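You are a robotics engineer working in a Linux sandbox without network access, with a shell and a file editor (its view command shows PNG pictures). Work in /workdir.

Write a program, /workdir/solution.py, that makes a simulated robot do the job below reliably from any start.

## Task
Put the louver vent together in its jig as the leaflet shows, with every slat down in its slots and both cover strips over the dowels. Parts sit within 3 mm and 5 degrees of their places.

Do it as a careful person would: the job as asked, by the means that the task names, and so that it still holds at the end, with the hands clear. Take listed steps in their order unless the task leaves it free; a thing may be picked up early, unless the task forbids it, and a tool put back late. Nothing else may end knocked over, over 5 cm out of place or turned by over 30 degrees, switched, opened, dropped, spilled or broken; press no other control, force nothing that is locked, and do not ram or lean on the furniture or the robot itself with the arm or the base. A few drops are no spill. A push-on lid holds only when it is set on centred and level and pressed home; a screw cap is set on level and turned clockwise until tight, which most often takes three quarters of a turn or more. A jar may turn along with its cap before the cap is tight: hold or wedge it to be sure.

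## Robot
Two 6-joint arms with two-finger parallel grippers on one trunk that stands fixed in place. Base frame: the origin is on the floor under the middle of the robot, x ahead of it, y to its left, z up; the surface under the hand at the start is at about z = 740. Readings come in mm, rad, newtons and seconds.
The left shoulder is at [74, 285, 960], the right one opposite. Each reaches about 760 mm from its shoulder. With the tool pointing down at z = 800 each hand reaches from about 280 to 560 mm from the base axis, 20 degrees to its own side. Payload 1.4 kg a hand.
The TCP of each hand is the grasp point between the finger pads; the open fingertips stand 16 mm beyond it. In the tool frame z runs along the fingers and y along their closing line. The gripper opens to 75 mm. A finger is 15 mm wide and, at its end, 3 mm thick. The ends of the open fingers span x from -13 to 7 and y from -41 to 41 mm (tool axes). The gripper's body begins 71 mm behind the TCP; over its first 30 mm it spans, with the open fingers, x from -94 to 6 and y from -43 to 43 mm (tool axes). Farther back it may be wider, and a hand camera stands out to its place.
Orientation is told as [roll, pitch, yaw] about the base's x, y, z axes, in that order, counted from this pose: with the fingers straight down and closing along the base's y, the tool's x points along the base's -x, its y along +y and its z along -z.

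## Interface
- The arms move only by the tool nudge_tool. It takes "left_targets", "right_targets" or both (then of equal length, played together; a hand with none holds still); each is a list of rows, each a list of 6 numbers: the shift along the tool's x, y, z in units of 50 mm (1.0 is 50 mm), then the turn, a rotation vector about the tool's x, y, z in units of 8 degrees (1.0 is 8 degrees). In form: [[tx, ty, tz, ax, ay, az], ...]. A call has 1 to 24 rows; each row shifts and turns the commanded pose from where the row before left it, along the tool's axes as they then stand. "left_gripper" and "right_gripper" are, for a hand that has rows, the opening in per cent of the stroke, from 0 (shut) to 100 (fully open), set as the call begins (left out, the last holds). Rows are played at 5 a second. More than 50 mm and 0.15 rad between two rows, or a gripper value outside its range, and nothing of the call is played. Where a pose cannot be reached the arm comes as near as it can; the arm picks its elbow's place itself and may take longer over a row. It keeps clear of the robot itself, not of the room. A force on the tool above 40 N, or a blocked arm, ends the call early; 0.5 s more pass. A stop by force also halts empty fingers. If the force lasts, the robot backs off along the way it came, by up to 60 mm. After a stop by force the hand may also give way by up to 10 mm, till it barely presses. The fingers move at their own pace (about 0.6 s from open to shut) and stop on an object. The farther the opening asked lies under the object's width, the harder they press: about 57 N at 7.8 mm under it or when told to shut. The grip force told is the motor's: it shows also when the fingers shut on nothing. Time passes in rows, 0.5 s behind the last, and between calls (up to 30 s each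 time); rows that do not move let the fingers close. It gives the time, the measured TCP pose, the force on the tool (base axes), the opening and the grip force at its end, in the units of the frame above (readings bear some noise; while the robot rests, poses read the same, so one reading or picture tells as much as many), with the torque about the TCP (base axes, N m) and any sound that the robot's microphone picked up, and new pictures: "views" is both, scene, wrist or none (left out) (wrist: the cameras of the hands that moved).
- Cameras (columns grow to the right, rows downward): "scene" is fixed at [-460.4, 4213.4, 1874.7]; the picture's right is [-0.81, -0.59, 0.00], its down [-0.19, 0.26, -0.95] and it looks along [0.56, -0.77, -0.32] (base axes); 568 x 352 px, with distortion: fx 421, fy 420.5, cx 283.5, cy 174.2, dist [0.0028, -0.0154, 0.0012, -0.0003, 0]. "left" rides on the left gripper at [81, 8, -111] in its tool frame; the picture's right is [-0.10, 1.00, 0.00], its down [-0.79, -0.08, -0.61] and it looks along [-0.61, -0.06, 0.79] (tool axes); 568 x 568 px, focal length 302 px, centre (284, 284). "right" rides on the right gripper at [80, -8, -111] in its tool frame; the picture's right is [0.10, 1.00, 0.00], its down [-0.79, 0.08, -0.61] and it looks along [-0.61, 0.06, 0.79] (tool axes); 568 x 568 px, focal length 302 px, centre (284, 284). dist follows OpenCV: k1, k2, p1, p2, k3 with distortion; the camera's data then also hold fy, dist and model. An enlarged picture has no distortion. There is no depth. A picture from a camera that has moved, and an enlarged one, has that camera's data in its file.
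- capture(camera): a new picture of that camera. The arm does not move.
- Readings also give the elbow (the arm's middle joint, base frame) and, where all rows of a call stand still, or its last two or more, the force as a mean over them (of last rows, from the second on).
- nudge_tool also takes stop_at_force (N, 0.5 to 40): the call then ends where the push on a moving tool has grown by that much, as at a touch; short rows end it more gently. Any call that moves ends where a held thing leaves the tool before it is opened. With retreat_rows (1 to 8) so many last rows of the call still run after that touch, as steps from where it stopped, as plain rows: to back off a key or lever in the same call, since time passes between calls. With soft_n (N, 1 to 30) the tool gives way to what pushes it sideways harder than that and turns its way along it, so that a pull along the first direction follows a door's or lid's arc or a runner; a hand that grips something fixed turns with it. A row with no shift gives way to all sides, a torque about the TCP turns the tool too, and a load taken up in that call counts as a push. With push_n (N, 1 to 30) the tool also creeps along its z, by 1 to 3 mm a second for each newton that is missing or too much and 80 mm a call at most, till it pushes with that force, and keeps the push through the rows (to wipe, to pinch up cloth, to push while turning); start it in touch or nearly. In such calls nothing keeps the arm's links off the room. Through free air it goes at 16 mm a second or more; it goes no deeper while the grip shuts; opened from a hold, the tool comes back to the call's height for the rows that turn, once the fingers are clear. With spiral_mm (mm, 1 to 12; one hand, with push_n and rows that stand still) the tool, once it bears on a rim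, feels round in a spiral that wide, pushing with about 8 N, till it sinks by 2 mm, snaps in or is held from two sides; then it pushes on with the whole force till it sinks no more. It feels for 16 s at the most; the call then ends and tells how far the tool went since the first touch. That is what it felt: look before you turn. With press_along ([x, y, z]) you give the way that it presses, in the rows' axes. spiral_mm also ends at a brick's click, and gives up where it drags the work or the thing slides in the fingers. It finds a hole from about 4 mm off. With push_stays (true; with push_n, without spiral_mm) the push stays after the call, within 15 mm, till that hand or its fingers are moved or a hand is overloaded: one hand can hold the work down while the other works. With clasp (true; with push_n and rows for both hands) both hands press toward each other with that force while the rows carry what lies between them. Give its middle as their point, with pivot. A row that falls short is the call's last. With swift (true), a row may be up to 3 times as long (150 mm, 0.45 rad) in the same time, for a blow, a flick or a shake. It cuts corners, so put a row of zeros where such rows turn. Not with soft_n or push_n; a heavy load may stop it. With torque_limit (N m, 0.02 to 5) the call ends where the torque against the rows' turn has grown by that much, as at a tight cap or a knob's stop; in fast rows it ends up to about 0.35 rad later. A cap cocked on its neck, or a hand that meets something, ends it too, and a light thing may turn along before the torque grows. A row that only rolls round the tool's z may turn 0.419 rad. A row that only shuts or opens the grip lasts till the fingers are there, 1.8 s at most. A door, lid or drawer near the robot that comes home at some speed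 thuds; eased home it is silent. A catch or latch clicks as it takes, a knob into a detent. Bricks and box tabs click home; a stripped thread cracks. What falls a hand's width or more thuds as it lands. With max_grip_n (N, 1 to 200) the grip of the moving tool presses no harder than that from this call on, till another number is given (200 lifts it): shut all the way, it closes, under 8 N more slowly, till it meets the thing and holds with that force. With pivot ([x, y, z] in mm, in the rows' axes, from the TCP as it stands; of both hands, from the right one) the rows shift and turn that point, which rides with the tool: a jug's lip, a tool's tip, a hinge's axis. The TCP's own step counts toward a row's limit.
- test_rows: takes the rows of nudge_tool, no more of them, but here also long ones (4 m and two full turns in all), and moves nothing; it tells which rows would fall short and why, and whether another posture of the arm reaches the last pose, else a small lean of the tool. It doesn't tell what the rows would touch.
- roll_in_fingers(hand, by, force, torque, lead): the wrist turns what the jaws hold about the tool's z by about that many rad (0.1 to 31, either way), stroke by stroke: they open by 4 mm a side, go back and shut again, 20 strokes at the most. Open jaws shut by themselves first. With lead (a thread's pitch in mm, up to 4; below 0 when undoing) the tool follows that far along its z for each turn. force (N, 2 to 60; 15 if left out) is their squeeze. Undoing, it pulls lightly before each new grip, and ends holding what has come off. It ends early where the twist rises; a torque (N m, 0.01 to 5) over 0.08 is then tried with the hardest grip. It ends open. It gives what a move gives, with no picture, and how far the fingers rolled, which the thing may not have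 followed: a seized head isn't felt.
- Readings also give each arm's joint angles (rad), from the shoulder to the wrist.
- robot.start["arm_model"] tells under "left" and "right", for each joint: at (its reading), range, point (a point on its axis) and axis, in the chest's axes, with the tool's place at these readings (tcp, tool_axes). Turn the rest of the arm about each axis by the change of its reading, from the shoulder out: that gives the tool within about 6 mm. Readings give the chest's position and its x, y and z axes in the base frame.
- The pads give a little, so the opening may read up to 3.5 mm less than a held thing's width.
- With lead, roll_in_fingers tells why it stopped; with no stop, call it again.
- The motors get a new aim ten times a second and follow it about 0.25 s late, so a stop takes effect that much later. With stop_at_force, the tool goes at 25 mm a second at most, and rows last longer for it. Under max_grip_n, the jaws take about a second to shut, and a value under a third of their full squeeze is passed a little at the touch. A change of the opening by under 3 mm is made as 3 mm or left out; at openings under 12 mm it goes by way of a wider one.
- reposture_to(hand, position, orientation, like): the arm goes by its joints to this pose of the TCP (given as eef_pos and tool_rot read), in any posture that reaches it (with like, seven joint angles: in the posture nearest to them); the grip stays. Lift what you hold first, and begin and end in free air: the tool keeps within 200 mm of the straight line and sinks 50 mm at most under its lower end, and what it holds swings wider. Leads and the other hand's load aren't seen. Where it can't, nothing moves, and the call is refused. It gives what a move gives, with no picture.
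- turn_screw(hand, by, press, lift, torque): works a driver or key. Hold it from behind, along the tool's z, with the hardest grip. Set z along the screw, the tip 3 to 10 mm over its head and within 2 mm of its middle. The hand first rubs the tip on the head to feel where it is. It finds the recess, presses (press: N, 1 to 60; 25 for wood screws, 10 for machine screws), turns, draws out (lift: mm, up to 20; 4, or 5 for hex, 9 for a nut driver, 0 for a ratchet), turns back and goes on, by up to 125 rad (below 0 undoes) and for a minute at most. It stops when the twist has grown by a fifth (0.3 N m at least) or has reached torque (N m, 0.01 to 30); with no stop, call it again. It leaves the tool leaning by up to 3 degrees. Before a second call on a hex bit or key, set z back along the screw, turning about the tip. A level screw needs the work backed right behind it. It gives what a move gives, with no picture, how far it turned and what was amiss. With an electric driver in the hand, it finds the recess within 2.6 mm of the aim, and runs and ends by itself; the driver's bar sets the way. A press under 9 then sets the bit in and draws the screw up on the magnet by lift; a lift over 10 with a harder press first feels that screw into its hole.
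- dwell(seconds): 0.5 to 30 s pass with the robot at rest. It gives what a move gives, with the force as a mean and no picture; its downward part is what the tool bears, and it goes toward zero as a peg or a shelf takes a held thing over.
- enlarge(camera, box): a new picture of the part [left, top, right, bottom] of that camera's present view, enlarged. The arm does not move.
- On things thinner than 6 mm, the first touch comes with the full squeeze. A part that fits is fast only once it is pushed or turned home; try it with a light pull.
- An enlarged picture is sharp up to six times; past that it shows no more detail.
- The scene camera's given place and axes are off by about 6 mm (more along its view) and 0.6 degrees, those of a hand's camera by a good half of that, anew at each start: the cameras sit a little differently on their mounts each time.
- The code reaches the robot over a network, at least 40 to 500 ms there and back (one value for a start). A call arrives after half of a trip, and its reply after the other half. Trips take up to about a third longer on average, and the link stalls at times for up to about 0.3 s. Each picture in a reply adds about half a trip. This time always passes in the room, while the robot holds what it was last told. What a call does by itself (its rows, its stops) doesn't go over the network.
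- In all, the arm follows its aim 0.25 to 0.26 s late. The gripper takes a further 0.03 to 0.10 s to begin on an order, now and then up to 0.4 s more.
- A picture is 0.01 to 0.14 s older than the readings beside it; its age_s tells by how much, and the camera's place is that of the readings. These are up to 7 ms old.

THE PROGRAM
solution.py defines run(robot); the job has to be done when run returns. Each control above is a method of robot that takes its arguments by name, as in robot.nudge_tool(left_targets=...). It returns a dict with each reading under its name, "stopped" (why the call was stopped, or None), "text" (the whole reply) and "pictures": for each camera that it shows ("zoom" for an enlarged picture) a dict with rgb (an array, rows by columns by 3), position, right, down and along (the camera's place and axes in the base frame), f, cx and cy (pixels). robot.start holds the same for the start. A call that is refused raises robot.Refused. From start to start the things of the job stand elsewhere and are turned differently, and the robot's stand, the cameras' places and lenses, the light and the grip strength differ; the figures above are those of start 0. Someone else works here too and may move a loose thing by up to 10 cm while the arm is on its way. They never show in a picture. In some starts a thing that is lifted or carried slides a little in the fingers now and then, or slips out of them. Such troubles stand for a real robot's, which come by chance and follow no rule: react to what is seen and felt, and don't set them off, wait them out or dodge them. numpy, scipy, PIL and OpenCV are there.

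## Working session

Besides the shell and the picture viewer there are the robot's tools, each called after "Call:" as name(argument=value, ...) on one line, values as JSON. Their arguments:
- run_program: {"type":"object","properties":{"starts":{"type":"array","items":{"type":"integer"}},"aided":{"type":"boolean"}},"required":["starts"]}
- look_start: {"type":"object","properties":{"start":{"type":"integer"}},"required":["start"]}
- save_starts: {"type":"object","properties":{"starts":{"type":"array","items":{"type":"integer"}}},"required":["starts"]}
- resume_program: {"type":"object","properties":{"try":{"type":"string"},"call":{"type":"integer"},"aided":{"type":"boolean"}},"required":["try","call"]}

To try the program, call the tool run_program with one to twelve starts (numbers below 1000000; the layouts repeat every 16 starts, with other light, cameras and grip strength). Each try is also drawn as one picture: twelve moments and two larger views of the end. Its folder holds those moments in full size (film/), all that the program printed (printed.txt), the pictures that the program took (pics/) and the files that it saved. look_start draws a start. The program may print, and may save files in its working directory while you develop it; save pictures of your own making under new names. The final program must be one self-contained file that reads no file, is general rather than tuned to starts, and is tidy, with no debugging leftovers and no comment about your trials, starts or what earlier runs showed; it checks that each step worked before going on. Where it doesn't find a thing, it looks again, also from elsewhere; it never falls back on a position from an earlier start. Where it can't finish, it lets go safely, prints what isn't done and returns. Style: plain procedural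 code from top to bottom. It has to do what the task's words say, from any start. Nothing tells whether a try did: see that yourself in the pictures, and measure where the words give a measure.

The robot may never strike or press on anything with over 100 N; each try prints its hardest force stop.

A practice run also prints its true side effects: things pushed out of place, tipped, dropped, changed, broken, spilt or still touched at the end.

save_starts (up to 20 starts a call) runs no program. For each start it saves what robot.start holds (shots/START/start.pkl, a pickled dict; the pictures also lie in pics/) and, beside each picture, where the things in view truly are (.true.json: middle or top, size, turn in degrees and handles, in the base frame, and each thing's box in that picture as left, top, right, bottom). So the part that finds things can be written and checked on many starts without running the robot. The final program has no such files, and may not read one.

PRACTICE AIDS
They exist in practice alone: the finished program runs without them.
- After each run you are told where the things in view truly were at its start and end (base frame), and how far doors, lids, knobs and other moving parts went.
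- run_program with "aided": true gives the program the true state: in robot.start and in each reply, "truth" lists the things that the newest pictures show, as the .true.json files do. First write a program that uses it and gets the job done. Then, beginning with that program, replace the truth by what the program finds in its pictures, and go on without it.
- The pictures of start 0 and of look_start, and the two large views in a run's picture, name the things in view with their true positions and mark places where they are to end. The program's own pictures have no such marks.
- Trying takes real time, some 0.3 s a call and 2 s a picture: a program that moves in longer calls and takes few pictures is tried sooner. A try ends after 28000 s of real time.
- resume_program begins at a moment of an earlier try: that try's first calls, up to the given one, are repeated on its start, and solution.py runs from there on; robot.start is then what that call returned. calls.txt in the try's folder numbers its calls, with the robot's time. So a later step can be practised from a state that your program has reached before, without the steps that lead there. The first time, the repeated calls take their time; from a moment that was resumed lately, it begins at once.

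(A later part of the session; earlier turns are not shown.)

View /workdir/view/a.jpg

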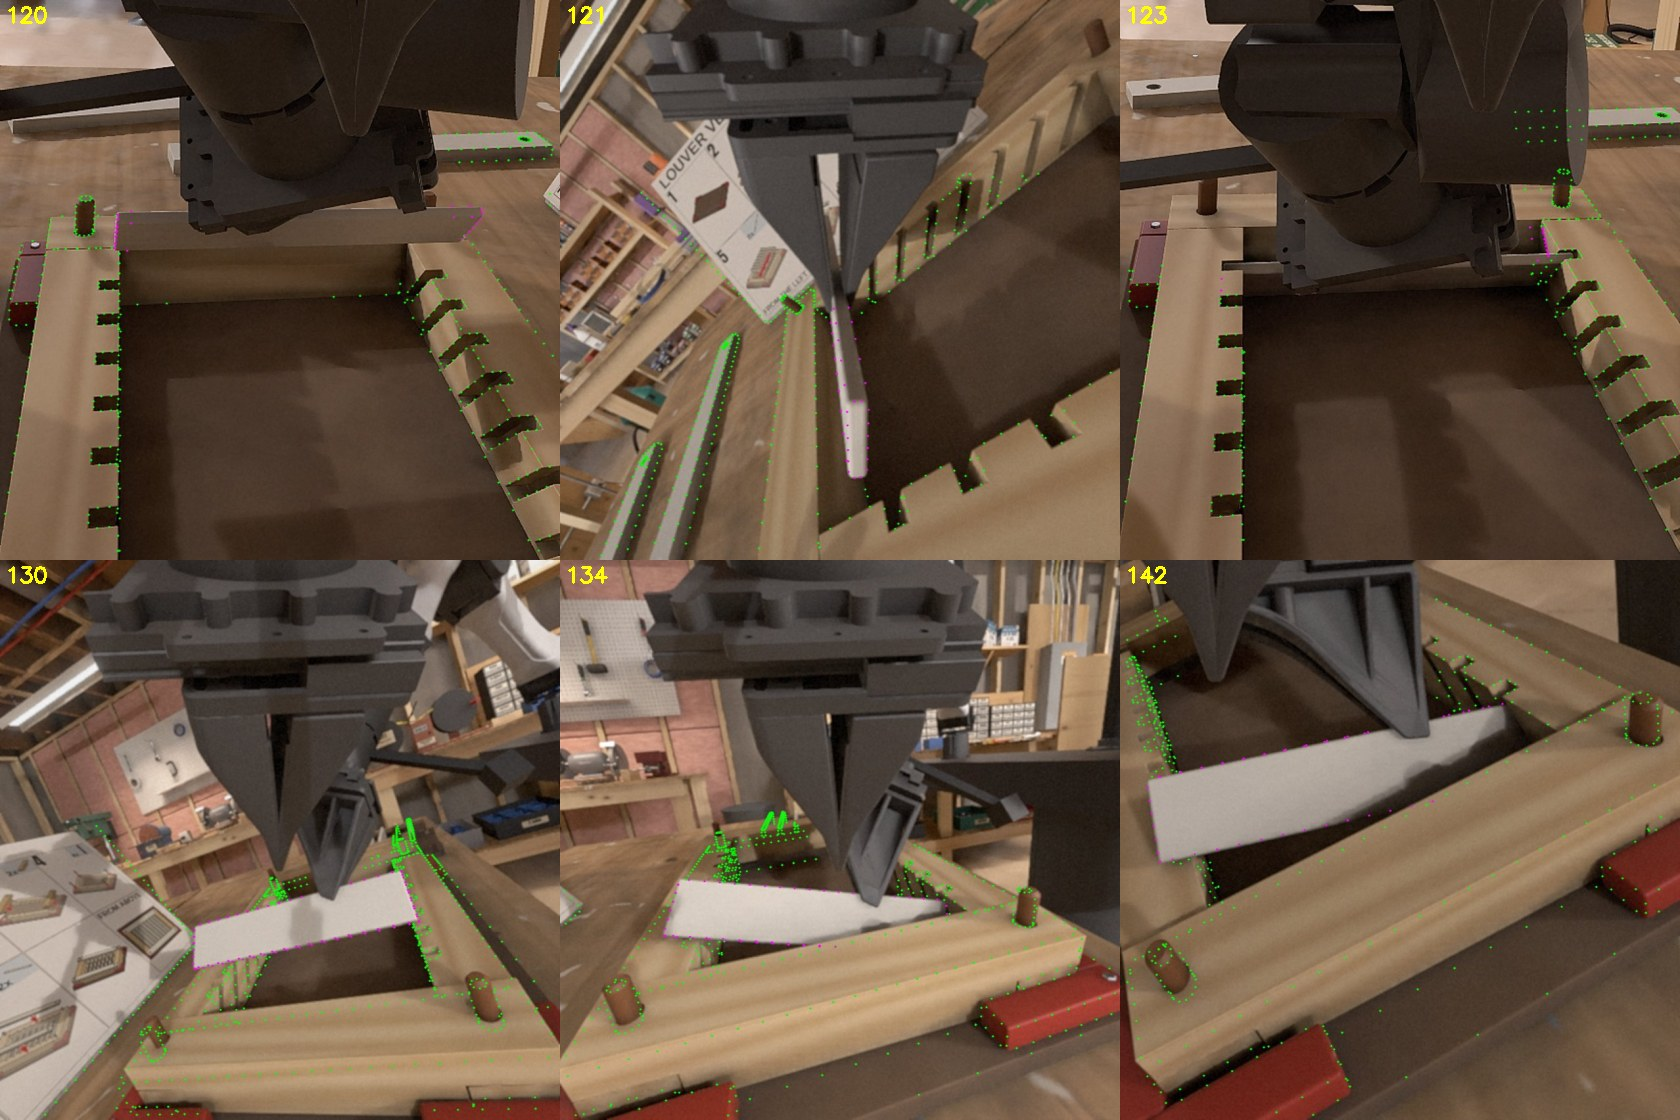

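```bash
cd /workdir; cat src/c_filter.py; sed -n 1,330p src/d_vision.py
```

```text
# ---------------------------------------------------------------- the filter
# Each node is a frame that hangs on a parent: the floor (None), a hand or another node. Its error
# is a twist in its own axes. A hand's true pose follows from its reading and the arm's errors.

PLAY = spread(1.2, 0.2)        # what the arm's error model leaves over at any one posture


def new_states(sigmas):
    P = JOB['P']
    JOB['P'] = np.pad(P, (0, len(sigmas)))
    at = slice(len(P), len(P) + len(sigmas))
    JOB['P'][at, at] = np.diag(np.square(sigmas))
    return at


def set_node(name, parent, T, sigmas, kind=None):
    """Make a node, or start it afresh, at the pose T in its parent's frame."""
    if name not in NODE:
        NODE[name] = dict(at=new_states(sigmas), kind=kind)
    at, P = NODE[name]['at'], JOB['P']
    P[at], P[:, at] = 0, 0
    P[at, at] = np.diag(np.square(sigmas))
    NODE[name].update(parent=parent, T=T, known=True)


def loosen(name, sigmas, about=np.eye(4)):
    """Add doubt to a node, told in a frame that has the given pose in the node's own."""
    at, root = NODE[name]['at'], adjoint(about) * sigmas
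    JOB['P'][at, at] += root @ root.T


def start_filter(start):
    JOB.update(P=np.zeros((0, 0)), rng=np.random.default_rng(1), shyness=0, bench=None)
    for hand in HANDS:
        learn_arm(start, hand)
        ARM[hand].update(read=reading(start, hand), command=reading(start, hand), bias=np.zeros(6),
                         at=new_states([0.035] * 6 + [0, 0.002, 0.003, 0.025, 0.025, 0.02]))
        set_node(hand + ' base', None, np.eye(4), np.zeros(6))
        loosen(hand + ' base', spread(6, 1.2), frame(ARM[hand]['base'] + UP * ARM[hand]['shoulder'][1]))
        set_node(hand + ' play', None, np.eye(4), PLAY)
        mount = inv(ARM[hand]['read']) @ camera_pose(start['pictures'][hand])
        set_node(hand + ' camera', hand, mount, spread(3, 0.45))
    take_reading(start)


def reading(reply, hand):
    R = Rotation.from_euler('xyz', reply[hand + '_tool_rot']).as_matrix() @ np.diag([-1.0, 1.0, -1.0])
    return frame(reply[hand + '_eef_pos'], R)


def camera_pose(picture):
    axes = np.c_[picture['right'], picture['down'], picture['along']]
    return frame(picture['position'], Rotation.from_matrix(axes).as_matrix())


def take_reading(reply):
    """Follow the arms to their new readings; the farther one went, the less its play is known."""
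    JOB['reply'] = {key: value for key, value in reply.items() if key != 'pictures'}
    for hand in HANDS:
        arm, play = ARM[hand], NODE[hand + ' play']
        T = reading(reply, hand)
        mm, degrees = gap(arm['read'], T)
        far = mm / 200 + degrees / 35
        keep = np.exp(-far ** 2 / (far + 0.5))
        play['T'] = twist(keep * untwist(play['T']))
        JOB['P'][play['at']] *= keep
        JOB['P'][:, play['at']] *= keep
        loosen(hand + ' play', PLAY * np.sqrt(1 - keep ** 2))
        arm.update(read=T, angles=angles(hand, T)[0], width=reply[hand + '_width'], true=None)


def tool_state(hand):
    arm = ARM[hand]
    if arm['true'] is None:
        T, points, axes = true_pose(hand, arm['angles'])
        joints = np.c_[np.cross(points, axes), axes].T
        arm['true'] = T, np.c_[joints, joints * weight_torques(hand, arm['angles'])]
    return arm['true']


def pose(name):
    if name is None:
        return np.eye(4)
    if name in HANDS:
        return tool_state(name)[0]
    return pose(NODE[name]['parent']) @ NODE[name]['T']


def influence(name):
    """How a frame's pose in the room moves with each state of the filter."""
    if name is None:
        return np.zeros((6, len(JOB['P'])))
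    if name in HANDS:
        B = influence(name + ' base')
        B[:, NODE[name + ' play']['at']] = adjoint(pose(name))
        B[:, ARM[name]['at']] = tool_state(name)[1]
        return B
    B = influence(NODE[name]['parent'])
    B[:, NODE[name]['at']] += adjoint(pose(name))
    return B


def relation(name, other, offset=np.eye(4)):
    """How the twist of a frame against another moves with the states, in the first one's axes."""
    return adjoint(inv(pose(name) @ offset)) @ (influence(name) - influence(other))


def absorb(A, H, g, floor):
    """Take in a measurement of the twist A x, given by its information H and gradient g."""
    P = JOB['P']
    PA = P @ A.T
    K = PA @ np.linalg.inv(np.eye(6) + H @ (A @ PA + np.diag(floor ** 2)))
    dx = K @ g
    P -= K @ H @ PA.T
    JOB['P'] = (P + P.T) / 2
    for node in NODE.values():
        node['T'] = node['T'] @ twist(dx[node['at']])
    for arm in ARM.values():
        arm.update(errors=arm['errors'] + dx[arm['at']], true=None)


def snapshot():
    return JOB['P'].copy(), {k: dict(v) for k, v in NODE.items()}, {k: dict(v) for k, v in ARM.items()}


def restore(saved):
    JOB['P'] = saved[0].copy()
    for table, kept in zip((NODE, ARM), saved[1:]):
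        table.clear()
        table.update({k: dict(v) for k, v in kept.items()})


def known(name):
    return name is None or name in HANDS or NODE[name]['known'] and known(NODE[name]['parent'])


def things():
    return [name for name, node in NODE.items() if node['kind'] and known(name)]


def family(name):
    """A thing and what stands in it."""
    return [name] + [n for n, node in NODE.items() if node['parent'] == name and node['known']]


# ---------------------------------------------------------------- fitting edges to pictures

FREE_ROWS = 392                # below this row the hand's own body fills its picture
FIT_FLOOR = spread(0.12, 0.04)
SURPRISE = spread(2.5, 0.5)    # how far an arm may stand from its error model in a new kind of posture


def make_view(hand, picture):
    rgb = np.asarray(picture['rgb'])
    return dict(hand=hand, reply=JOB['reply'], f=picture['f'], centre=np.array([picture['cx'], picture['cy']]) - 0.5,
                log=np.log(rgb.astype(np.float32) + 12), horizon=(FREE_ROWS - 284) / 302)


def project(view, points):
    return view['f'] * points[..., :2] / np.maximum(points[..., 2:], 1) + view['centre']


def in_picture(view, points, border=4):
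    pixels = project(view, points)
    inside = ((pixels > border) & (pixels < len(view['log']) - 1 - border)).all(-1)
    return inside & (points[..., 2] > 30) & (points[..., 1] < view['horizon'] * points[..., 2])


def finger_offsets(width):
    return {'finger+': shift(y=width / 2), 'finger-': shift(y=-width / 2)}


def hand_bodies(T, width, own=False):
    """What a hand hides, as pose, kind and margin."""
    bodies = [(T @ offset, kind, 2.0) for kind, offset in finger_offsets(width).items()]
    return bodies if own else bodies + [(T, 'palm', 2.0)]


def bodies_in_room(hand, own=True):
    """What may hide things from a hand's camera, with or without its own fingers."""
    bodies = [(pose(name), NODE[name]['kind'], -0.3) for name in things()]
    bodies += [(np.eye(4), 'beam', 3), (np.eye(4), 'mast', 0)] + hand_bodies(pose(OTHER[hand]), ARM[OTHER[hand]]['width'])
    return bodies + hand_bodies(pose(hand), ARM[hand]['width'], True) * own


def hidden(eye, points, bodies):
    """True where the line of sight from the eye to a point passes through a body."""
    hit = np.zeros(len(points), bool)
    rays = unit(points - eye)
    for T, kind, margin in bodies:
        model, to = MODEL[kind], T[:3, 3] - eye
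        near = ~hit & (to @ to - np.maximum(rays @ to, 0) ** 2 < 1.1 * model['half'] @ model['half'])
        if near.any():
            normals = model['solids'][..., :3]
            outside = normals @ (-to @ T[:3, :3]) + model['solids'][..., 3] - margin
            rate = np.einsum('nk,spk->nsp', (points[near] - eye) @ T[:3, :3], normals)
            t = -outside / np.where(np.abs(rate) < 1e-9, 1e-9, rate)
            enter, leave = np.where(rate <= -1e-9, t, 0).max(2), np.where(rate > -1e-9, t, 1).min(2)
            hit[near] = (np.maximum(enter, 0) < np.minimum(leave, 1)).any(1)
    return hit


def model_edges(kind, T, eye):
    """Edge samples of a thing in its own frame; those of a dowel depend on where it is seen from."""
    if kind != 'dowel':
        return MODEL[kind]['edges']
    x, y, z = put(inv(T), [eye])[0]
    edges = [MODEL[kind]['edges']]
    for end in (-1, 1):
        facing, steep = x * end > 29, abs(x - 29 * end) > np.hypot(y, z)
        arcs = [(27, 5, np.arange(-50, 51, 25) + 180 * facing)] * bool(steep)
        arcs += [(29, 3.2, np.arange(0, 360, 45) if facing else np.arange(-50, 51, 25))] * bool(facing or not steep)
        for reach, radius, degrees in arcs:
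            t = np.radians(degrees)
            edges.append(np.c_[triple(end * reach, radius * np.sin(t), radius * np.cos(t)),
                               triple(0, np.cos(t), -np.sin(t)), 1 + 0 * t])
    edges = np.vstack(edges)
    R = turn([np.arctan2(-y, z), 0, 0])
    return np.c_[edges[:, :3] @ R.T, edges[:, 3:6] @ R.T, edges[:, 6]]


def visible_edges(view, C, kind, T, bodies):
    """The samples that the camera at C sees, their pixels and normals, and how a twist moves them."""
    edges = model_edges(kind, T, C[:3, 3])
    seen = inv(C) @ T
    edges = edges[in_picture(view, put(seen, edges[:, :3]))]
    edges = edges[~hidden(C[:3, 3], put(T, edges[:, :3]), bodies)]
    points = put(seen, edges[:, :3])
    tangents = project(view, points + edges[:, 3:6] @ seen[:3, :3].T) - project(view, points)
    long = np.linalg.norm(tangents, axis=1) > 0.15 * view['f'] / points[:, 2]
    edges, points, tangents = edges[long], points[long], unit(tangents[long])
    normals = np.c_[-tangents[:, 1], tangents[:, 0]]
    pull = np.c_[normals, -(normals * points[:, :2]).sum(1) / points[:, 2]] * view['f'] / points[:, 2:]
    pull = pull @ seen[:3, :3]
    return edges, project(view, points), normals, np.c_[pull, np.cross(edges[:, :3], pull)]


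def sample(image, pixels):
    flat = pixels.reshape(len(pixels), -1, 2).astype(np.float32)
    values = cv2.remap(image, flat[..., 0], flat[..., 1], cv2.INTER_LINEAR, borderMode=cv2.BORDER_REPLICATE)
    return values.reshape(pixels.shape[:-1] + image.shape[2:])


def edge_peaks(view, pixels, normals, reach, blur, to_red):
    """Offsets and strengths of the clearest steps along each normal; where to_red is 1 or -1, of steps to red."""
    steps = np.arange(-reach - 3, reach + 3.1, 0.5)
    along = pixels[:, None] + steps[:, None] * normals[:, None]
    sideways = 1.5 * np.c_[normals[:, 1], -normals[:, 0]][:, None]
    profile = sum(sample(view['log'], along + s * sideways) for s in (-1, 0, 1)) / 3
    slope = gaussian_filter1d(profile, 2 * blur, axis=1, order=1)[:, 6:-6] * 2 * blur / 0.9
    slope = np.where(to_red[:, None], 2 * (slope[..., 0] - slope[..., 1]) * to_red[:, None], np.sqrt((slope ** 2).mean(2)))
    inner = slope[:, 1:-1]
    tops = np.where((inner > slope[:, :-2]) & (inner >= slope[:, 2:]) & (inner > 0.012), inner, 0)
    j = np.argsort(-tops, axis=1)[:, :3 + reach // 6]
    a, b, c, height = (np.take_along_axis(v, j, 1) for v in (slope[:, :-2], inner, slope[:, 2:], tops))
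    offsets = (j + 1 + np.clip(0.5 * (a - c) / np.minimum(a - 2 * b + c, -1e-9), -0.5, 0.5)) / 2 - reach
    return offsets, height ** 2 / (height ** 2 + 0.04 ** 2)


def best_draw(offsets, strengths, weights, A, reach, fine):
    """The draw z of the prior whose shifts A z meet the most edges, by annealed sampling."""
    rng, steps = JOB['rng'], np.arange(-reach, reach + 0.1, 0.5)
    rows = np.arange(len(A)) * (len(steps) + 2)
    draws = rng.standard_normal((1500, 6))
    draws[0] = 0
    width = max(np.sqrt((A ** 2).sum(1).mean()) / 3, fine)
    while True:
        table = (strengths[..., None] * np.exp(-0.5 * ((offsets[..., None] - steps) / width) ** 2)).max(1)
        table = np.pad(table * weights[:, None], ((0, 0), (1, 1))).ravel()
        stride = np.linalg.cholesky(np.linalg.inv(3 * A.T @ A / len(A) / width ** 2 + 4 * np.eye(6)))
        for _ in range(2):
            bins = np.clip(np.rint(2 * (draws @ A.T + reach)).astype(int) + 1, 0, len(steps) + 1)
            score = table[bins + rows].sum(1) - 0.7 * (draws ** 2).sum(1)
            best = draws[np.argsort(-score)[:20]]
            draws = np.repeat(best, 20, 0) + rng.standard_normal((400, 6)) @ stride.T * rng.uniform(0.2, 1.2, (400, 1))
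            draws[::20] = best
        if width <= fine:
            return best[0]
        width = max(width / 1.7, fine)


def fit_edges(view, C, kind, T, prior, bodies):
    """Fit one model to a view. Gives the measurement and how well the edges bear it out, or None."""
    d, own = np.zeros(6), [kind] * ('solids' in MODEL[kind])
    for first in (True, False):
        moved = T @ twist(d)
        edges, pixels, normals, J = visible_edges(view, C, kind, moved, bodies + [(moved, k, -0.3) for k in own])
        if len(edges) < 10:
            return None
        weights = edges[:, 6]
        scale = view['f'] / np.median(put(inv(C) @ moved, edges[:, :3])[:, 2])
        fine = np.hypot(0.7, 0.3 * scale)
        doubt = np.sqrt(np.einsum('ni,ij,nj->n', J, prior, J).mean()) if first else 0
        reach = int(np.clip(3 * doubt + 3 * fine, 4, 70))
        inward = np.sign(((project(view, (inv(C) @ moved)[:3, 3]) - pixels) * normals).sum(1))
        to_red = inward * (np.abs(edges[:, 0]) < 28) * (kind == 'dowel')
        offsets, strengths = edge_peaks(view, pixels, normals, reach, np.hypot(0.85, 0.25 * scale), to_red)
        offsets += (J @ d)[:, None]
        if doubt > fine:
            root = np.linalg.cholesky(prior)
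            d = root @ best_draw(offsets, strengths, weights, J @ root, reach, 1.2 * fine)
        for width in fine * np.array([1.5, 1.2, 1, 1, 1]):
            near = strengths * np.exp(-0.5 * ((offsets - (J @ d)[:, None]) / width) ** 2)
            total = near.sum(1)
            borne = total / (total + 0.15)
            W = J.T * (borne * weights / (1.3 * width) ** 2)
            H, g = W @ J, W @ ((near * offsets).sum(1) / np.maximum(total, 1e-12))
            d = prior @ np.linalg.solve(np.eye(6) + H @ prior, g)
        if np.abs(J @ d).max() < 2 * fine:
            break
    met = near.max(1)
    ends = (np.abs(J[:, 0]) > 0.5 * np.linalg.norm(J[:, :3], axis=1)) & (np.abs(edges[:, 0]) > 0.75 * MODEL[kind]['half'][0])
    tally = np.array([[weights[part] @ met[part], weights[part].sum()] for part in (~ends, ends)])
    return dict(H=H, g=g, twist=d, tally=tally)


def support(tally):
    """A tally holds the edge samples that were met and those in sight: of the body, and of the ends."""
    return tally[:, 0].sum() / (tally[:, 1].sum() + 3)


def credit(tally):
    """Like support, but the ends count for much: a bar that slid along itself misses only there."""
    return (tally[:, 0] / (tally[:, 1] + (8, 3))) @ (0.6, 0.4)


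def measure(view, name, least=0.42):
    """Fit a thing to a view and take the fit in if the picture bears it out. Gives the edge tally."""
    camera, kind, T = view['hand'] + ' camera', NODE[name]['kind'], pose(name)
    C = pose(camera)
    if not in_picture(view, put(inv(C) @ T, MODEL[kind]['edges'][::2, :3])).any():
        return np.zeros((2, 2))
    A = relation(name, camera)
    bodies = [b for b in bodies_in_room(view['hand']) if b[1] != kind or not np.array_equal(b[0], T)]
    fit = fit_edges(view, C, kind, T, A @ JOB['P'] @ A.T + np.diag(FIT_FLOOR ** 2), bodies)
    if fit is None:
        return np.zeros((2, 2))
    if support(fit['tally']) > least:
        absorb(A, fit['H'], fit['g'], FIT_FLOOR)
    return fit['tally']


def measure_fingers(view):
    """Fit the open fingers to their own camera's picture, which tells how it sits on its mount."""
    take_reading(view['reply'])
    hand, camera = view['hand'], view['hand'] + ' camera'
    both = [MODEL[kind]['edges'] + np.r_[T[:3, 3], 0, 0, 0, 0] for kind, T in finger_offsets(ARM[hand]['width']).items()]
    MODEL['fingers'] = dict(edges=np.vstack(both), half=MODEL['finger+']['half'])
    A = relation(hand, camera)
    fit = fit_edges(view, pose(camera), 'fingers', pose(hand), A @ JOB['P'] @ A.T + np.diag(FIT_FLOOR ** 2), [])
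    if fit and support(fit['tally']) > 0.55:
        absorb(A, fit['H'], fit['g'], spread(0.3, 1.0))


def register(view, names):
    """Fit things that stand still to a view all at once, which finds the camera's place even if it is far off."""
    take_reading(view['reply'])
    hand, camera = view['hand'], view['hand'] + ' camera'
    C, bodies, rows = pose(camera), bodies_in_room(view['hand']), []
    for name in names:
        kind, T = NODE[name]['kind'], inv(pose('jig')) @ pose(name)
        edges = visible_edges(view, C, kind, pose(name), bodies)[0]
        rows.append(np.c_[put(T, edges[:, :3]), edges[:, 3:6] @ T[:3, :3].T, edges[:, 6] * min(0.6, 70 / (len(edges) + 1))])
    MODEL['room'] = dict(edges=np.vstack(rows), half=MODEL['jig']['half'])
    A, play = relation('jig', camera), NODE[hand + ' play']['at']
    root = A[:, play] * SURPRISE
    fit = fit_edges(view, C, 'room', pose('jig'), A @ JOB['P'] @ A.T + root @ root.T, [])
    if fit and fit['tally'][:, 1].sum() > 45 and support(fit['tally']) > 0.4:
        surprise = np.linalg.solve(A[:, play], fit['twist'])
        JOB['P'][play, play] += np.outer(surprise, surprise) / 2
        absorb(A, fit['H'] / 4, fit['g'] / 4, FIT_FLOOR)


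def measure_all(view, names=None):
    """Fit the things to a view, those that the camera's place is best fixed by first."""
    take_reading(view['reply'])
    C = inv(pose(view['hand'] + ' camera'))

    def worth(name):
        edges = MODEL[NODE[name]['kind']]['edges']
        own = JOB['P'][NODE[name]['at'], NODE[name]['at']]
        sure = 1 if name == 'jig' else 1 / (1 + np.trace(own[:3, :3]))
        return sure * in_picture(view, put(C @ pose(name), edges[:, :3])).sum()

    names = [n for n in things() if n not in ('leaflet', 'comb', 'block')] if names is None else names
    return {name: measure(view, name) for name in sorted(names, key=worth, reverse=True)}


# ---------------------------------------------------------------- finding things

def on_level(view, C, pixels, height):
    """Where the rays through these pixels meet a level plane."""
    rays = np.concatenate([(pixels - view['centre']) / view['f'], np.ones(pixels.shape[:-1] + (1,))], -1) @ C[:3, :3].T
    return C[:3, 3] + rays * (height - C[2, 3]) / np.minimum(rays[..., 2:], -1e-3)


def off_stops(points):
    """How far points in the jig's frame lie beside the middle lines of its stops."""
    x, y = np.abs(points[..., 0]) - STOP[0] - 8.5, np.abs(points[..., 1]) - STOP[1] - 8.5
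    return np.minimum(np.hypot(x - np.clip(x, -63, 0), y), np.hypot(x, y - np.clip(y, -53, 0)))


def sight_jig(view):
    """Lay the stops over the red pixels of a view, then fit the jig's edges. True if they hold."""
    take_reading(view['reply'])
    saved, camera, rng = snapshot(), view['hand'] + ' camera', JOB['rng']
    r, g, b = cv2.split(cv2.GaussianBlur(view['log'], (0, 0), 0.7))
    pixels = np.argwhere((r - 2 * g + b)[:FREE_ROWS] > 0.4)[:, ::-1]
    ground = on_level(view, pose(camera), pixels, TABLE + BOARD + 10)
    near = np.flatnonzero(np.hypot(ground[:, 0], ground[:, 1]) < 1000)
    if len(near) < 200:
        return False
    near = rng.choice(near, 150, p=unit(np.linalg.norm(ground[near] - pose(camera)[:3, 3], axis=1)) ** 2)
    if 'jig' not in NODE:
        middle = np.percentile(ground[near], [10, 90], axis=0).mean(0)
        set_node('jig', None, shift(*middle[:2], TABLE), spread((70, 70, 0), (0, 0, 15)), 'jig')
    A, eye = relation('jig', camera), inv(pose('jig')) @ pose(camera)
    rays = np.c_[(pixels[near] - view['centre']) / view['f'], np.ones(len(near))]
    root = np.linalg.cholesky(A @ JOB['P'] @ A.T)
    draws = rng.standard_normal((6000, 6))
    for width in np.geomspace(40, 7, 14):
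        eyes = inv(twist(draws @ root.T)) @ eye
        way = rays @ np.swapaxes(eyes[:, :3, :3], 1, 2)
        hits = eyes[:, None, :3, 3] + way * (BOARD + 10 - eyes[:, None, 2:3, 3]) / np.minimum(way[..., 2:], -1e-3)
        score = np.exp(-0.5 * (off_stops(hits) / width) ** 2).sum(1) - 0.6 * (draws ** 2).sum(1)
        order = np.argsort(-score)[:60]
        best, hits = draws[order], hits[order[0]]
        draws = best[rng.integers(60, size=1200)] + rng.multivariate_normal(np.zeros(6), 0.7 * np.cov(best.T), 1200)
    met = hits[off_stops(hits) < 14]
    if (np.bincount((met[:, :2] > 0) @ [1, 2], minlength=4) > 4).sum() >= 3:
        seen, H = inv(eye) @ twist(root @ best[0]), np.diag(spread(5, 1.5) ** -2.0)
        for last in (False, False, True):
            P = JOB['P'].copy()
            absorb(relation('jig', camera), H, H @ untwist(inv(pose('jig')) @ pose(camera) @ seen), FIT_FLOOR)
            JOB['P'] = JOB['P'] if last else P
        if support(measure(view, 'jig')) > 0.5:
            return True
    restore(saved)
    return False


def prepare_search(view):
    """Straight segments of a view, and how strongly it shows an edge of each of eight directions."""
    if 'segments' in view:
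        return
    smooth = cv2.GaussianBlur(view['log'], (0, 0), 0.8)
    gx, gy = (cv2.Sobel(smooth, cv2.CV_32F, a, 1 - a) / 8 for a in (1, 0))
    xx, xy, yy = (cv2.GaussianBlur((a * b).mean(2), (0, 0), 0.8) for a, b in ((gx, gx), (gx, gy), (gy, gy)))
    maps = []
    for t in np.arange(8) * np.pi / 4:
        power = np.maximum(1.5 * ((xx - yy) * np.cos(t) + 2 * xy * np.sin(t)) - (xx + yy) / 2, 0)
        maps.append(cv2.GaussianBlur(power / (power + 0.045 ** 2), (0, 0), 1.0))
    free = np.ones(xx.shape, np.uint8)
    free[int(view['centre'][1] + view['horizon'] * view['f']):] = 0
    camera = inv(NODE[view['hand'] + ' camera']['T'])
    for side in (-1, 1):
        points = finger_points(side) + (0, side * view['reply'][view['hand'] + '_width'] / 2, 0)
        cv2.fillConvexPoly(free, cv2.convexHull(project(view, put(camera, points)).astype(np.int32)), 0)
    free = cv2.erode(free, np.ones((9, 9), np.uint8), borderValue=0)
    view['maps'] = np.where(free, np.array(maps), -1).astype(np.float16)
    warm = smooth[..., 0] - smooth[..., 1]
    around = cv2.medianBlur(np.clip(100 * warm + 100, 0, 255).astype(np.uint8), 41) / 100 - 1
    warmth = np.clip((warm - np.maximum(around, np.percentile(warm[free > 0], 60))) / 0.13, 0, 1)
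    warmth[cv2.dilate((smooth @ np.float32([1, -2, 1]) > 0.45).astype(np.uint8), np.ones((5, 5))) > 0] = 0
    view['warmth'] = np.where(free, warmth, -1).astype(np.float16)
    grey = cv2.normalize(smooth.mean(2), None, 0, 255, cv2.NORM_MINMAX).astype(np.uint8)
    found = cv2.createLineSegmentDetector(cv2.LSD_REFINE_STD, 0.8, 0.6, 1.2).detect(grey)[0]
    ends = np.zeros((0, 2, 2)) if found is None else found.reshape(-1, 2, 2).astype(float)
    middle = np.clip(ends.mean(1), 0, len(free) - 1).astype(int)
    view['segments'] = ends[(np.linalg.norm(ends[:, 0] - ends[:, 1], axis=1) > 20) & (free[middle[:, 1], middle[:, 0]] > 0)]


def top_outline(name):
```

```bash
cd /workdir; sed -n 330,605p src/d_vision.py; cat src/f_views.py
```

```text
def top_outline(name):
    """About a hundred samples of the upper edges of a thing, or of the slats in it."""
    rows, members = [], [(np.eye(4), NODE[name]['kind'])]
    if name == 'comb':
        members = [(NODE[n]['T'], 'slat') for n in family(name)[1:]]
    for T, kind in members:
        edges = MODEL[kind]['edges']
        edges = np.c_[put(T, edges[:, :3]), edges[:, 3:6] @ T[:3, :3].T, edges[:, 6]]
        upper = (edges[:, 2] > T[2, 3] - 0.1) & (np.abs(edges[:, 5]) < 0.1)
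        rows.append(edges[upper | (kind == 'leaflet')])
    edges = np.vstack(rows)
    lengthwise = np.abs(edges[:, 3]) > 0.99
    level = edges[lengthwise, 2].max()
    guides = np.unique(np.round(edges[lengthwise & (edges[:, 2] > level - 0.1), 1], 1))
    guides = guides if len(members) > 1 else guides[[0, -1]]
    edges[:, 6] = np.where(lengthwise, 0.6 / lengthwise.sum(), 0.4 / max((~lengthwise).sum(), 1))
    edges = edges[JOB['rng'].permutation(len(edges))[:100]]
    return edges, guides, level


def look_up(maps, layer, pixels):
    pixels = np.clip(np.rint(pixels), 0, maps.shape[1] - 1).astype(int)
    return maps[layer, pixels[..., 1], pixels[..., 0]].astype(np.float32)


def outline_score(view, C, edges, T, half=None):
    """Evidence of a view for an outline at each pose, and the share of it that the view shows.

    With half, the outline is that of a box of this size, whose far side is not looked for."""
    seen = inv(C) @ T
    pixels = project(view, put(seen, edges[:, :3]))
    tangents = project(view, put(seen, edges[:, :3] + edges[:, 3:6])) - pixels
    way = np.rint(np.arctan2(tangents[..., 0], -tangents[..., 1]) * 8 / np.pi).astype(int) % 8
    value = look_up(view['maps'], way, pixels)
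    if half is not None:
        faces = np.sign(edges[:, :3]) * (np.abs(edges[:, :3]) > half - 0.1)
        value[(faces * inv(seen)[:, None, :3, 3] <= half).all(-1)] = -1
    weights = edges[:, 6] / edges[:, 6].sum()
    return np.maximum(value, 0) @ weights, (value >= 0) @ weights


def edge_evidence(sights, edges, T, half=None):
    """How well views, each given with its camera's pose, bear out an outline at each pose."""
    value, share = np.sum([outline_score(view, C, edges, T, half) for view, C in sights], 0)
    return (value + 0.06) / (share + 0.6)


def colour_evidence(sights, points):
    """Dowels are redder than the wood round them. How much the views show that at each point."""
    value = np.array([look_up(view['warmth'][None], 0, project(view, put(inv(C), points))) for view, C in sights])
    return np.maximum(value, 0).sum(0) / ((value >= 0).sum(0) + 0.6)


def dowel_evidence(sights, spots, T):
    """The same for dowels at each pose; spots holds some points on the axis of each."""
    value = colour_evidence(sights, put(T, spots.reshape(-1, 3))).reshape(len(T), *spots.shape[:2])
    return (value.mean(2) + value.min(2)).mean(1) / 2


def distinct(places, score, count, mm, degrees):
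    """Which are the best places (rows of x, y and an angle), no two of them alike."""
    kept, order = [], np.argsort(-score)[:3000]
    while len(order) and len(kept) < count:
        kept.append(order[0])
        d = places[order] - places[order[0]]
        order = order[(np.hypot(d[:, 0], d[:, 1]) > mm) | (np.abs((d[:, 2] + 180) % 360 - 180) > degrees)]
    return kept


def level_pose(places, height):
    return shift(places[:, 0], places[:, 1], height) @ spin(z=places[:, 2])


def places_by_edges(name, sights, height):
    """Lay the outline along the straight segments of each view. Gives the places and their judge."""
    edges, guides, level = top_outline(name)
    half, found = np.abs(edges[:, 0]).max(), [np.zeros((0, 3))]
    turns = (0, 180) if 'stile' in name or name == 'comb' else (0,)
    for view, C in sights:
        places = []
        for a, b in on_level(view, C, view['segments'], height + level)[..., :2] @ [1, 1j]:
            spare = half + 8 - abs(b - a) / 2
            if 0 < spare < 0.8 * half + 8 and abs(a + b) < 2200:
                slide, guide, flip = grid(np.arange(-spare, spare, 4), guides, turns)
                yaw = np.angle(b - a) + np.radians(flip)
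                middle = (a + b) / 2 + (slide - 1j * guide) * np.exp(1j * yaw)
                places.append(np.c_[middle.real, middle.imag, np.degrees(yaw)])
        if places:
            places = vacant(name, np.vstack(places), height)
            value, share = outline_score(view, C, edges[:50], level_pose(places, height))
            found.append(places[distinct(places, (value + 0.06) / (share + 0.4), 25, 8, 3)])
    return np.vstack(found), lambda T: edge_evidence(sights, edges, T)


def places_of_block(name, sights, height):
    """Put the first of the block's dowels on each red spot of the views. Gives the places and their judge."""
    spots = np.array([put(NODE[n]['T'], triple([10, -4, 23], 0, 0)) for n in family(name)[1:]])
    cells = triple(*grid(np.arange(120, 900, 3), np.arange(-750, 750, 3), height + spots[0, 0, 2]))
    cells = cells[distinct(cells, colour_evidence(sights, cells), 150, 4, 1)]
    k, yaw = grid(np.arange(len(cells)), np.arange(0, 360, 3))
    middle = cells[k] @ [1, 1j, 0] - (spots[0, 0] @ [1, 1j, 0]) * np.exp(1j * np.radians(yaw))
    places, edges = vacant(name, np.c_[middle.real, middle.imag, yaw], height), top_outline(name)[0][:40]
    return places, lambda T: dowel_evidence(sights, spots, T) + edge_evidence(sights, edges, T) / 2


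def level_guesses(name, sights):
    """The poses, with their scores, at which a thing that stands on the table fits all the views best."""
    half = MODEL[NODE[name]['kind']]['half']
    height = TABLE + half[2]
    places, judge = (places_of_block if name == 'block' else places_by_edges)(name, sights, height)
    if not len(places):
        return []
    for count, stride in ((40, 3.0), (20, 2.0), (10, 1.0)):
        places = np.repeat(places[distinct(places, judge(level_pose(places, height)), count, 10, 4)], 20, 0)
        steps = JOB['rng'].standard_normal(places.shape) * stride * (1, 1, 30 / half[0])
        places = places + steps * (np.arange(len(places)) % 20 > 0)[:, None]
    if 'stile' not in name and len(family(name)) == 1:
        places[:, 2] %= 180
    T = level_pose(places, height)
    score = judge(T)
    return [(score[k], T[k]) for k in distinct(places, score, 5, 14, 5) if score[k] > 0.75 * score.max()]


def vacant(name, places, height):
    """Those places at which a thing would be clear of the other things."""
    half = MODEL[NODE[name]['kind']]['half']
    foot = triple(*grid(np.linspace(-0.9, 0.9, 5), (-0.7, 0, 0.7), -1)) * half + 3 * UP
    nearest = put(level_pose(places, height), foot)[..., 0].min(1)
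    places = places[(nearest > max(pose('jig')[0, 3] - 260, 110)) & (np.abs(places[:, 1]) < 900)]
    for T, kind in obstacles(family(name)):
        size = MODEL[kind]['half']
        near = np.hypot(*(places[:, :2] - T[:2, 3]).T) < np.linalg.norm(half) + np.linalg.norm(size)
        points = put(inv(T) @ level_pose(places[near], height), foot)
        near[near] = (np.abs(points) < size - 1).all(-1).any(-1)
        places = places[~near]
    return places


def blot_known(view, C):
    """The view with the edges of the known things marked as telling nothing."""
    mask, bodies = np.zeros(view['warmth'].shape, np.uint8), bodies_in_room(view['hand'])
    for name in things():
        edges = visible_edges(view, C, NODE[name]['kind'], pose(name), bodies)[0]
        ends = put(inv(C) @ pose(name), edges[:, None, :3] + edges[:, None, 3:6] * [[-7], [7]])
        cv2.polylines(mask, list(np.rint(project(view, ends)).astype(np.int32)), False, 1, 3)
    return dict(view, maps=np.where(mask, np.float16(-1), view['maps']))


def along(middles, ways):
    """Frames at these points with x along these ways."""
    x = unit(ways)
    y = unit(np.cross(UP + 1e-6, x))
    return frame(middles, np.stack([x, y, np.cross(x, y)], -1))


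def stray_lines(sights, longest):
    """Set each segment out in depth to where the other views show it too. Gives those that no known thing explains."""
    heights = TABLE + np.array(grid(*[np.arange(-2, 105, 3.0)] * 2)).T[..., None]
    samples = np.c_[triple(np.linspace(0.05, 0.95, 8), 0, 0), np.tile((0.1, 0, 0, 1), (8, 1))]
    lines, scores = [np.zeros((2, 3))], [0]
    for view, C in sights:
        for segment in view['segments']:
            a, b = on_level(view, C, segment, heights).transpose(1, 0, 2)
            T, length = frame(a, (b - a)[..., None] * (1, 0, 0)), np.linalg.norm(b - a, axis=1)
            own, likely = edge_evidence([(view, C)], samples, T[:1])[0], (length < longest) & (over_bench((a + b) / 2) > -150)
            if own > 0.2 and likely.any():
                value = edge_evidence([sight for sight in sights if sight[0] is not view], samples, T) * likely
                k = value.argmax()
                lines.append([a[k], b[k]])
                scores.append(own * value[k] ** 2 * min(length[k], 120) ** 0.5)
    lines = np.array(lines)
    middles = lines.mean(1, keepdims=True)
    free = point_clearance(middles, obstacles())
    free[point_clearance(middles + 30 * UP, [body for body in obstacles() if body[1] == 'leaflet']) < 30] = 0
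    return lines[[k for k in np.argsort(scores)[::-1] if 2.5 < free[k] < 70][:30]]


def bars_on_lines(kind, sights):
    """Lay an edge of a bar along each stray line, rolled and slid in all ways. Gives the best poses and their judge."""
    half, found = MODEL[kind]['half'], [np.zeros((0, 4, 4))]
    box = np.vstack(bar(half, 8, 2)[0])
    box[:, 6] = np.where(box[:, 3], 0.6, 0.4) / np.where(box[:, 3], 32, len(box) - 32)
    for a, b in stray_lines(sights, 2 * half[0] + 10):
        spare = half[0] + 6 - np.linalg.norm(b - a) / 2
        roll, side, slide = grid(np.arange(0, 360, 12), (1, -1)[:1 + int(half[1] != half[2])], np.arange(-spare, spare, 5))
        T = along((a + b) / 2, b - a) @ spin(x=roll) @ shift(slide, side * half[1], half[2])
        T = T[put(T, corners(half))[..., 2].min(1) > TABLE - 12]
        places = np.c_[T[:, :2, 3], np.degrees(np.arcsin(np.abs(T[:, 2, 1])))]
        found.append(T[distinct(places, edge_evidence(sights, box, T, half), 4, 15, 20)])
    return np.vstack(found), lambda T: edge_evidence(sights, box, T, half)


def dowels_on_spots(kind, sights):
    """Lay a dowel through each red spot over the bench, in all ways. Gives the best poses and their judge."""
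    rng, spots = JOB['rng'], triple([[-24, -12, 0, 12, 24]], 0, 0)
    cells = triple(*grid(np.arange(120, 850, 4), np.arange(-700, 700, 4), TABLE + np.arange(5, 75, 5)))
    score = np.concatenate([colour_evidence(sights, part) for part in np.array_split(cells, 20)])
    best = np.argsort(-score)[:3000]
    best = best[point_clearance(cells[best, None], obstacles(['comb'])) > 2.5]
    found = [np.zeros((0, 4, 4))]
    for cell in cells[best[distinct(cells[best] * (1, 1, 0), score[best], 60, 9, 1)]]:
        T = along(cell, rng.normal(0, (1, 1, 0.4), (600, 3))) @ shift(rng.uniform(-24, 24, 600))
        found.append(T[np.argsort(-dowel_evidence(sights, spots, T))[:2]])
    return np.vstack(found), lambda T: dowel_evidence(sights, spots, T)


def fallen_guesses(name, sights):
    """The poses, with their scores, at which a part that may lie anyhow fits all the views best."""
    rng, kind, sights = JOB['rng'], NODE[name]['kind'], [(blot_known(view, C), C) for view, C in sights]
    edges, half = MODEL[kind]['edges'], MODEL[kind]['half']
    T, judge = (dowels_on_spots if kind == 'dowel' else bars_on_lines)(kind, sights)
    if not len(T):
        return []
    core = edges[::len(edges) // 40 + 1, :3] * np.maximum(1 - 4 / half, 0)
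    turns = np.vstack([spin(x=np.arange(0, 360, 90 if half[1] == half[2] else 180)) @ spin(z=flip) for flip in (0, 180)])
    for count, mm in ((120, 3), (80, 3), (50, 2), (30, 2), (20, 1.5), (20, 1), (20, 1), (20, 0.6)):
        steps = rng.standard_normal((len(T[:count]), 30, 6)) * mm * np.r_[2, 1, 1, 1 / half[1:].max(), 1 / half[[0, 0]]]
        tried = T[:count, None] @ twist(steps * (rng.random(steps.shape) < 0.4) * (np.arange(30) > 0)[:, None])
        score = judge(tried.reshape(-1, 4, 4)).reshape(-1, 30)
        if 'stile' not in kind and kind != 'rail':
            score -= out_of_place(tried, core)
        T, score = tried[np.arange(len(tried)), score.argmax(1)], score.max(1)
        T, score = T[np.argsort(-score)], -np.sort(-score)
    if 'stile' in kind or kind == 'rail':
        T = (T[:, None] @ turns).reshape(-1, 4, 4)
        score = edge_evidence(sights, edges, T, half) + np.repeat(score, len(turns)) - out_of_place(T, core)
    places = np.c_[T[:, :2, 3], 90 * T[:, 2, 2] + 45 * T[:, 2, 1] if 'stile' in kind or kind == 'rail' else 0 * score]
    return [(score[k], T[k]) for k in distinct(places, score, 5, 8, 25)]


def out_of_place(T, core):
    """The cost of poses at which the points of a part's core stick in something or rest on nothing."""
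    points = put(T, core)
    inside, afloat = -point_clearance(points, obstacles(['comb', 'block'])), point_clearance(points, obstacles()) - 9
    return 0.05 * np.maximum(inside, 0) + 0.01 * np.maximum(afloat, 0)


def try_pose(name, T, views, level):
    """Set a thing at a pose in the room, standing level there or not, and fit it to the views. Gives its tally."""
    degrees = 150 / MODEL[NODE[name]['kind']]['half'][0]
    doubt = spread((2.5, 2.5, 0.25), (0.12, 0.12, degrees)) if level else spread((4, 2, 2), (5, degrees, degrees))
    set_node(name, 'jig', inv(pose('jig')) @ T, doubt)
    members = [n for n in family(name) if n not in ('comb', 'block')]
    return sum(sum(measure_all(view, members).values()) for view in views)


def find(names, views, least, methods=(level_guesses,)):
    """Look all over these views for things, and keep the best find. True if there is one."""
    sights = []
    for view in views:
        take_reading(view['reply'])
        prepare_search(view)
        sights.append((view, pose(view['hand'] + ' camera')))
    saved, best = snapshot(), (least, None)
    for name, method in itertools.product(names, methods):
        for _, T in method(name, sights):
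            score = credit(try_pose(name, T, views, method is level_guesses))
            others = obstacles([*family(name), 'comb', 'block'])
            if score > best[0] and point_clearance(pose(name)[None, :3, 3], others) > -1:
                best = score, snapshot()
            restore(saved)
    if best[1]:
        restore(best[1])
    return bool(best[1])


def list_things():
    """Name all the things of the job; the slats and dowels begin in their holders."""
    for name in ('leaflet', 'comb', 'block', 'near stile', 'far stile', 'rail 1', 'rail 2', 'strip 1', 'strip 2'):
        set_node(name, 'jig', np.eye(4), np.zeros(6), name.rstrip(' 12'))
        NODE[name]['known'] = False
    for k in range(8):
        set_node(f'slat {k + 1}', 'comb', shift(0, 28 * k - 98, 16), spread((1, 0.4, 0.2), (1.5, 0.1, 0.3)), 'slat')
    for k in range(4):
        set_node(f'dowel {k + 1}', 'block', shift(45 * k - 67.5, 0, 23) @ spin(y=-90),
                 spread((0.2, 0.6, 0.6), (0, 1.5, 1.5)), 'dowel')


# ---------------------------------------------------------------- looking

SURVEY = {    # tool positions and their roll, pitch and yaw in degrees; together they show the whole bench
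    'left': [(310, 100, 960, 0, 0, 0), (450, 130, 935, 0, -5, -10), (420, 170, 940, 0, 10, 55),
             (440, 330, 950, 0, 5, -65), (450, 380, 940, 0, 5, 60), (390, 470, 940, 0, 0, 20), (310, 420, 965, 0, 5, 0)],
    'right': [(310, -30, 950, 0, -3, 20), (430, -150, 935, 0, 5, 85), (440, -380, 940, 0, 10, 75),
              (480, -260, 935, 0, -5, 0), (415, -300, 940, 0, 10, -55), (285, -270, 960, 0, 10, 0)]}


def take_view(hand):
    take_reading(JOB['robot'].dwell(seconds=0.5))
    return make_view(hand, JOB['robot'].capture(camera=hand)['pictures'][hand])


def close_view(view, points):
    """The same view enlarged round these points, where that gains much."""
    seen = put(inv(pose(view['hand'] + ' camera')), points)
    pixels, size = project(view, seen[in_picture(view, seen)]), len(view['log'])
    side = max(np.ptp(pixels, axis=0).max() + 50, size / 4) if len(pixels) else size
    if side > 0.6 * size:
        return []
    corner = np.clip((pixels.min(0) + pixels.max(0) - side) / 2, 0, size - side).astype(int)
    reply = JOB['robot'].enlarge(camera=view['hand'], box=[*corner.tolist(), *(corner + int(side)).tolist()])
    return [make_view(view['hand'], reply['pictures']['zoom'])]


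def marks(name, T=None):
    """Some points on the edges of a thing, in the room."""
    edges = MODEL[NODE[name]['kind']]['edges']
    return put(pose(name) if T is None else T, edges[::len(edges) // 40 + 1, :3])


def choose_view(hand, targets, axes, shun=()):
    """The free tool pose from which the camera best sees these sets of points, across the axes and away from some eyes."""
    rng, count, mount = JOB['rng'], 12000, NODE[hand + ' camera']['T']
    everything = np.vstack(targets)
    middle = (everything.min(0) + everything.max(0)) / 2
    C = (frame(middle) @ spin(z=rng.uniform(-180, 180, count)) @ spin(x=rng.uniform(115, 180, count))
         @ spin(z=rng.normal(0, 25, count)) @ shift(z=-rng.uniform(170, 520, count))
         @ spin(rng.uniform(-30, 0, count), rng.normal(0, 12, count)))
    a, room = solve(hand, C @ inv(mount))
    a = np.vstack([ARM[hand]['angles'], a[room > 2]])
    T = true_pose(hand, a)[0]
    C, lens = T @ mount, dict(f=302, centre=284, log=range(568), horizon=0.25)
    seen = [put(inv(C), points) for points in targets]
    inside = [in_picture(lens, points, 25) for points in seen]
    score = np.mean([2 * np.log(shown.mean(1) + 0.05) - np.log(np.maximum(np.linalg.norm(points, axis=2).mean(1), 220))
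                     for points, shown in zip(seen, inside)], 0)
    score -= np.linalg.norm((a - a[0]) * JOINT_MM, axis=1) / 5000
    score += np.log(1.1 - (unit(C[:, :3, 3] - middle) @ np.transpose(axes)) ** 2).sum(1) / 2
    for eye in shun:
        score -= np.exp(-np.linalg.norm(C[:, :3, 3] - eye, axis=1) / 120)
    ranked, free, others = np.argsort(-score), [], present_balls(OTHER[hand])
    while len(ranked) and len(free) < 120:
        batch, ranked = ranked[:300], ranked[300:]
        arms = balls(hand, a[batch], ARM[hand]['width'])
        free.extend(batch[(clearance(arms, obstacles()) > 28) & (clearance(arms, [], others) > 35)
                          & (clearance(arms, []) > headroom())])
    if not free:
        raise Setback('there is no free view')
    bodies = bodies_in_room(hand, own=False) + [(frame(ball[:3]), 'link', 0) for ball in others[2:13]]
    cuts = np.cumsum([len(points) for points in targets])[:-1]
    for k in free:
        clear = np.split(~hidden(C[k, :3, 3], everything, bodies + hand_bodies(T[k], 0, True)), cuts)
        score[k] += np.mean([2 * np.log((open_ & shown[k]).mean() + 0.05) for open_, shown in zip(clear, inside)])
    return T[max(free, key=lambda k: score[k])]


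def view_of(hand, targets, axes, shun=()):
    go(hand, choose_view(hand, targets, axes, shun), 0)
    return take_view(hand)


def neighbours(name, view):
    """Fit what lies round a thing, which fixes the camera's place."""
    names = [n for n in things() if n not in (name, 'leaflet', 'comb', 'block')]
    register(view, [n for n in names if NODE[n]['kind'] != 'dowel' and NODE[n]['parent'] not in HANDS])
    measure_all(view, names)


def survey_views(hand, stray=0):
    """Views from the survey's poses, or from poses that stray from them. One that is not free is left out."""
    views = []
    for x, y, z, *turns in SURVEY[hand]:
        T = frame((x, y, z), Rotation.from_euler('xyz', turns, degrees=True).as_matrix()) @ spin(y=180)
        T = within_reach(hand, T @ twist(stray * JOB['rng'].uniform(-1, 1, 6) * spread((35, 35, 10), (8, 8, 20))))
        if clearance(balls(hand, solve(hand, T)[0], STROKE), obstacles()) > 25:
            with contextlib.suppress(Setback):
                go(hand, T, 0)
                views.append(take_view(hand))
    return views


def outline_bench():
    JOB['bench'] = ConvexHull(np.vstack([marks(name) for name in things()])[:, :2]).equations


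def survey():
    """Look over the whole bench with both hands and find the things; look again for any that is missing."""
    views = {hand: survey_views(hand) for hand in HANDS}
    for hand in HANDS:
        if not any(map(sight_jig, views[hand])):
            take_reading(JOB['robot'].dwell(seconds=0.5))
            views[hand] = survey_views(hand, 1)
            if not any(map(sight_jig, views[hand])):
                raise DeadEnd('the jig was not found')
    views = views['left'] + views['right']
    for view in views:
        measure_all(view)
    list_things()
    stiles = ['near stile', 'far stile']
    wanted = (['comb'], stiles, stiles, ['strip 1'], ['strip 2'], ['rail 1'], ['rail 2'], ['block'], ['leaflet'])
    for again in (False, True, True):
        if again and not all(known(name) for name in NODE):
            take_reading(JOB['robot'].dwell(seconds=0.5))
            for view in [view for hand in HANDS for view in survey_views(hand, 1)]:
                neighbours(None, view)
                views.append(view)
        for names in wanted:
            find([name for name in names if not known(name)], views, 0.35)
    outline_bench()
    take_reading(JOB['robot'].dwell(seconds=0.5))


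def search(name):
    """Look for a lost thing round its last place, from several sides, and then all over the bench."""
    kind, last, views, eyes = NODE[name]['kind'], pose(name)[:3, 3], [], []
    area = triple(*grid(*np.linspace(-1, 1, 5)[None].repeat(2, 0), 0)) * (MODEL[kind]['half'][0] / 2 + 90)
    area = area + (*last[:2], TABLE + 50)
    hands = sorted((h for h in HANDS if not ARM[h]['holds']), key=lambda h: np.linalg.norm(ARM[h]['base'] - last))
    methods = [level_guesses] * (kind not in ('slat', 'dowel')) + [fallen_guesses] * (kind in HANDLING)
    for count, least in enumerate((None, 0.62, 0.55, 0.5, 0.42)):
        if count < 4:
            hand = hands[-(count == 3)]
            fresh = [view_of(hand, [area], np.eye(3)[:2], eyes)]
            eyes.append(pose(hand + ' camera')[:3, 3])
        else:
            fresh = [view for hand in hands for view in survey_views(hand, 1)]
        for view in fresh:
            neighbours(name, view)
        views += fresh
        found = least and find([name], views, least, methods)
        take_reading(JOB['robot'].dwell(seconds=0.5))
        if found:
            return outline_bench()
    if kind in HANDLING or not JOB['missed']:
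        raise DeadEnd(f'the {name} was not found')
    NODE[name]['known'] = True    # a holder that is nowhere else stands where it stood; the part has left it
    lose(JOB['missed'][-1])
```

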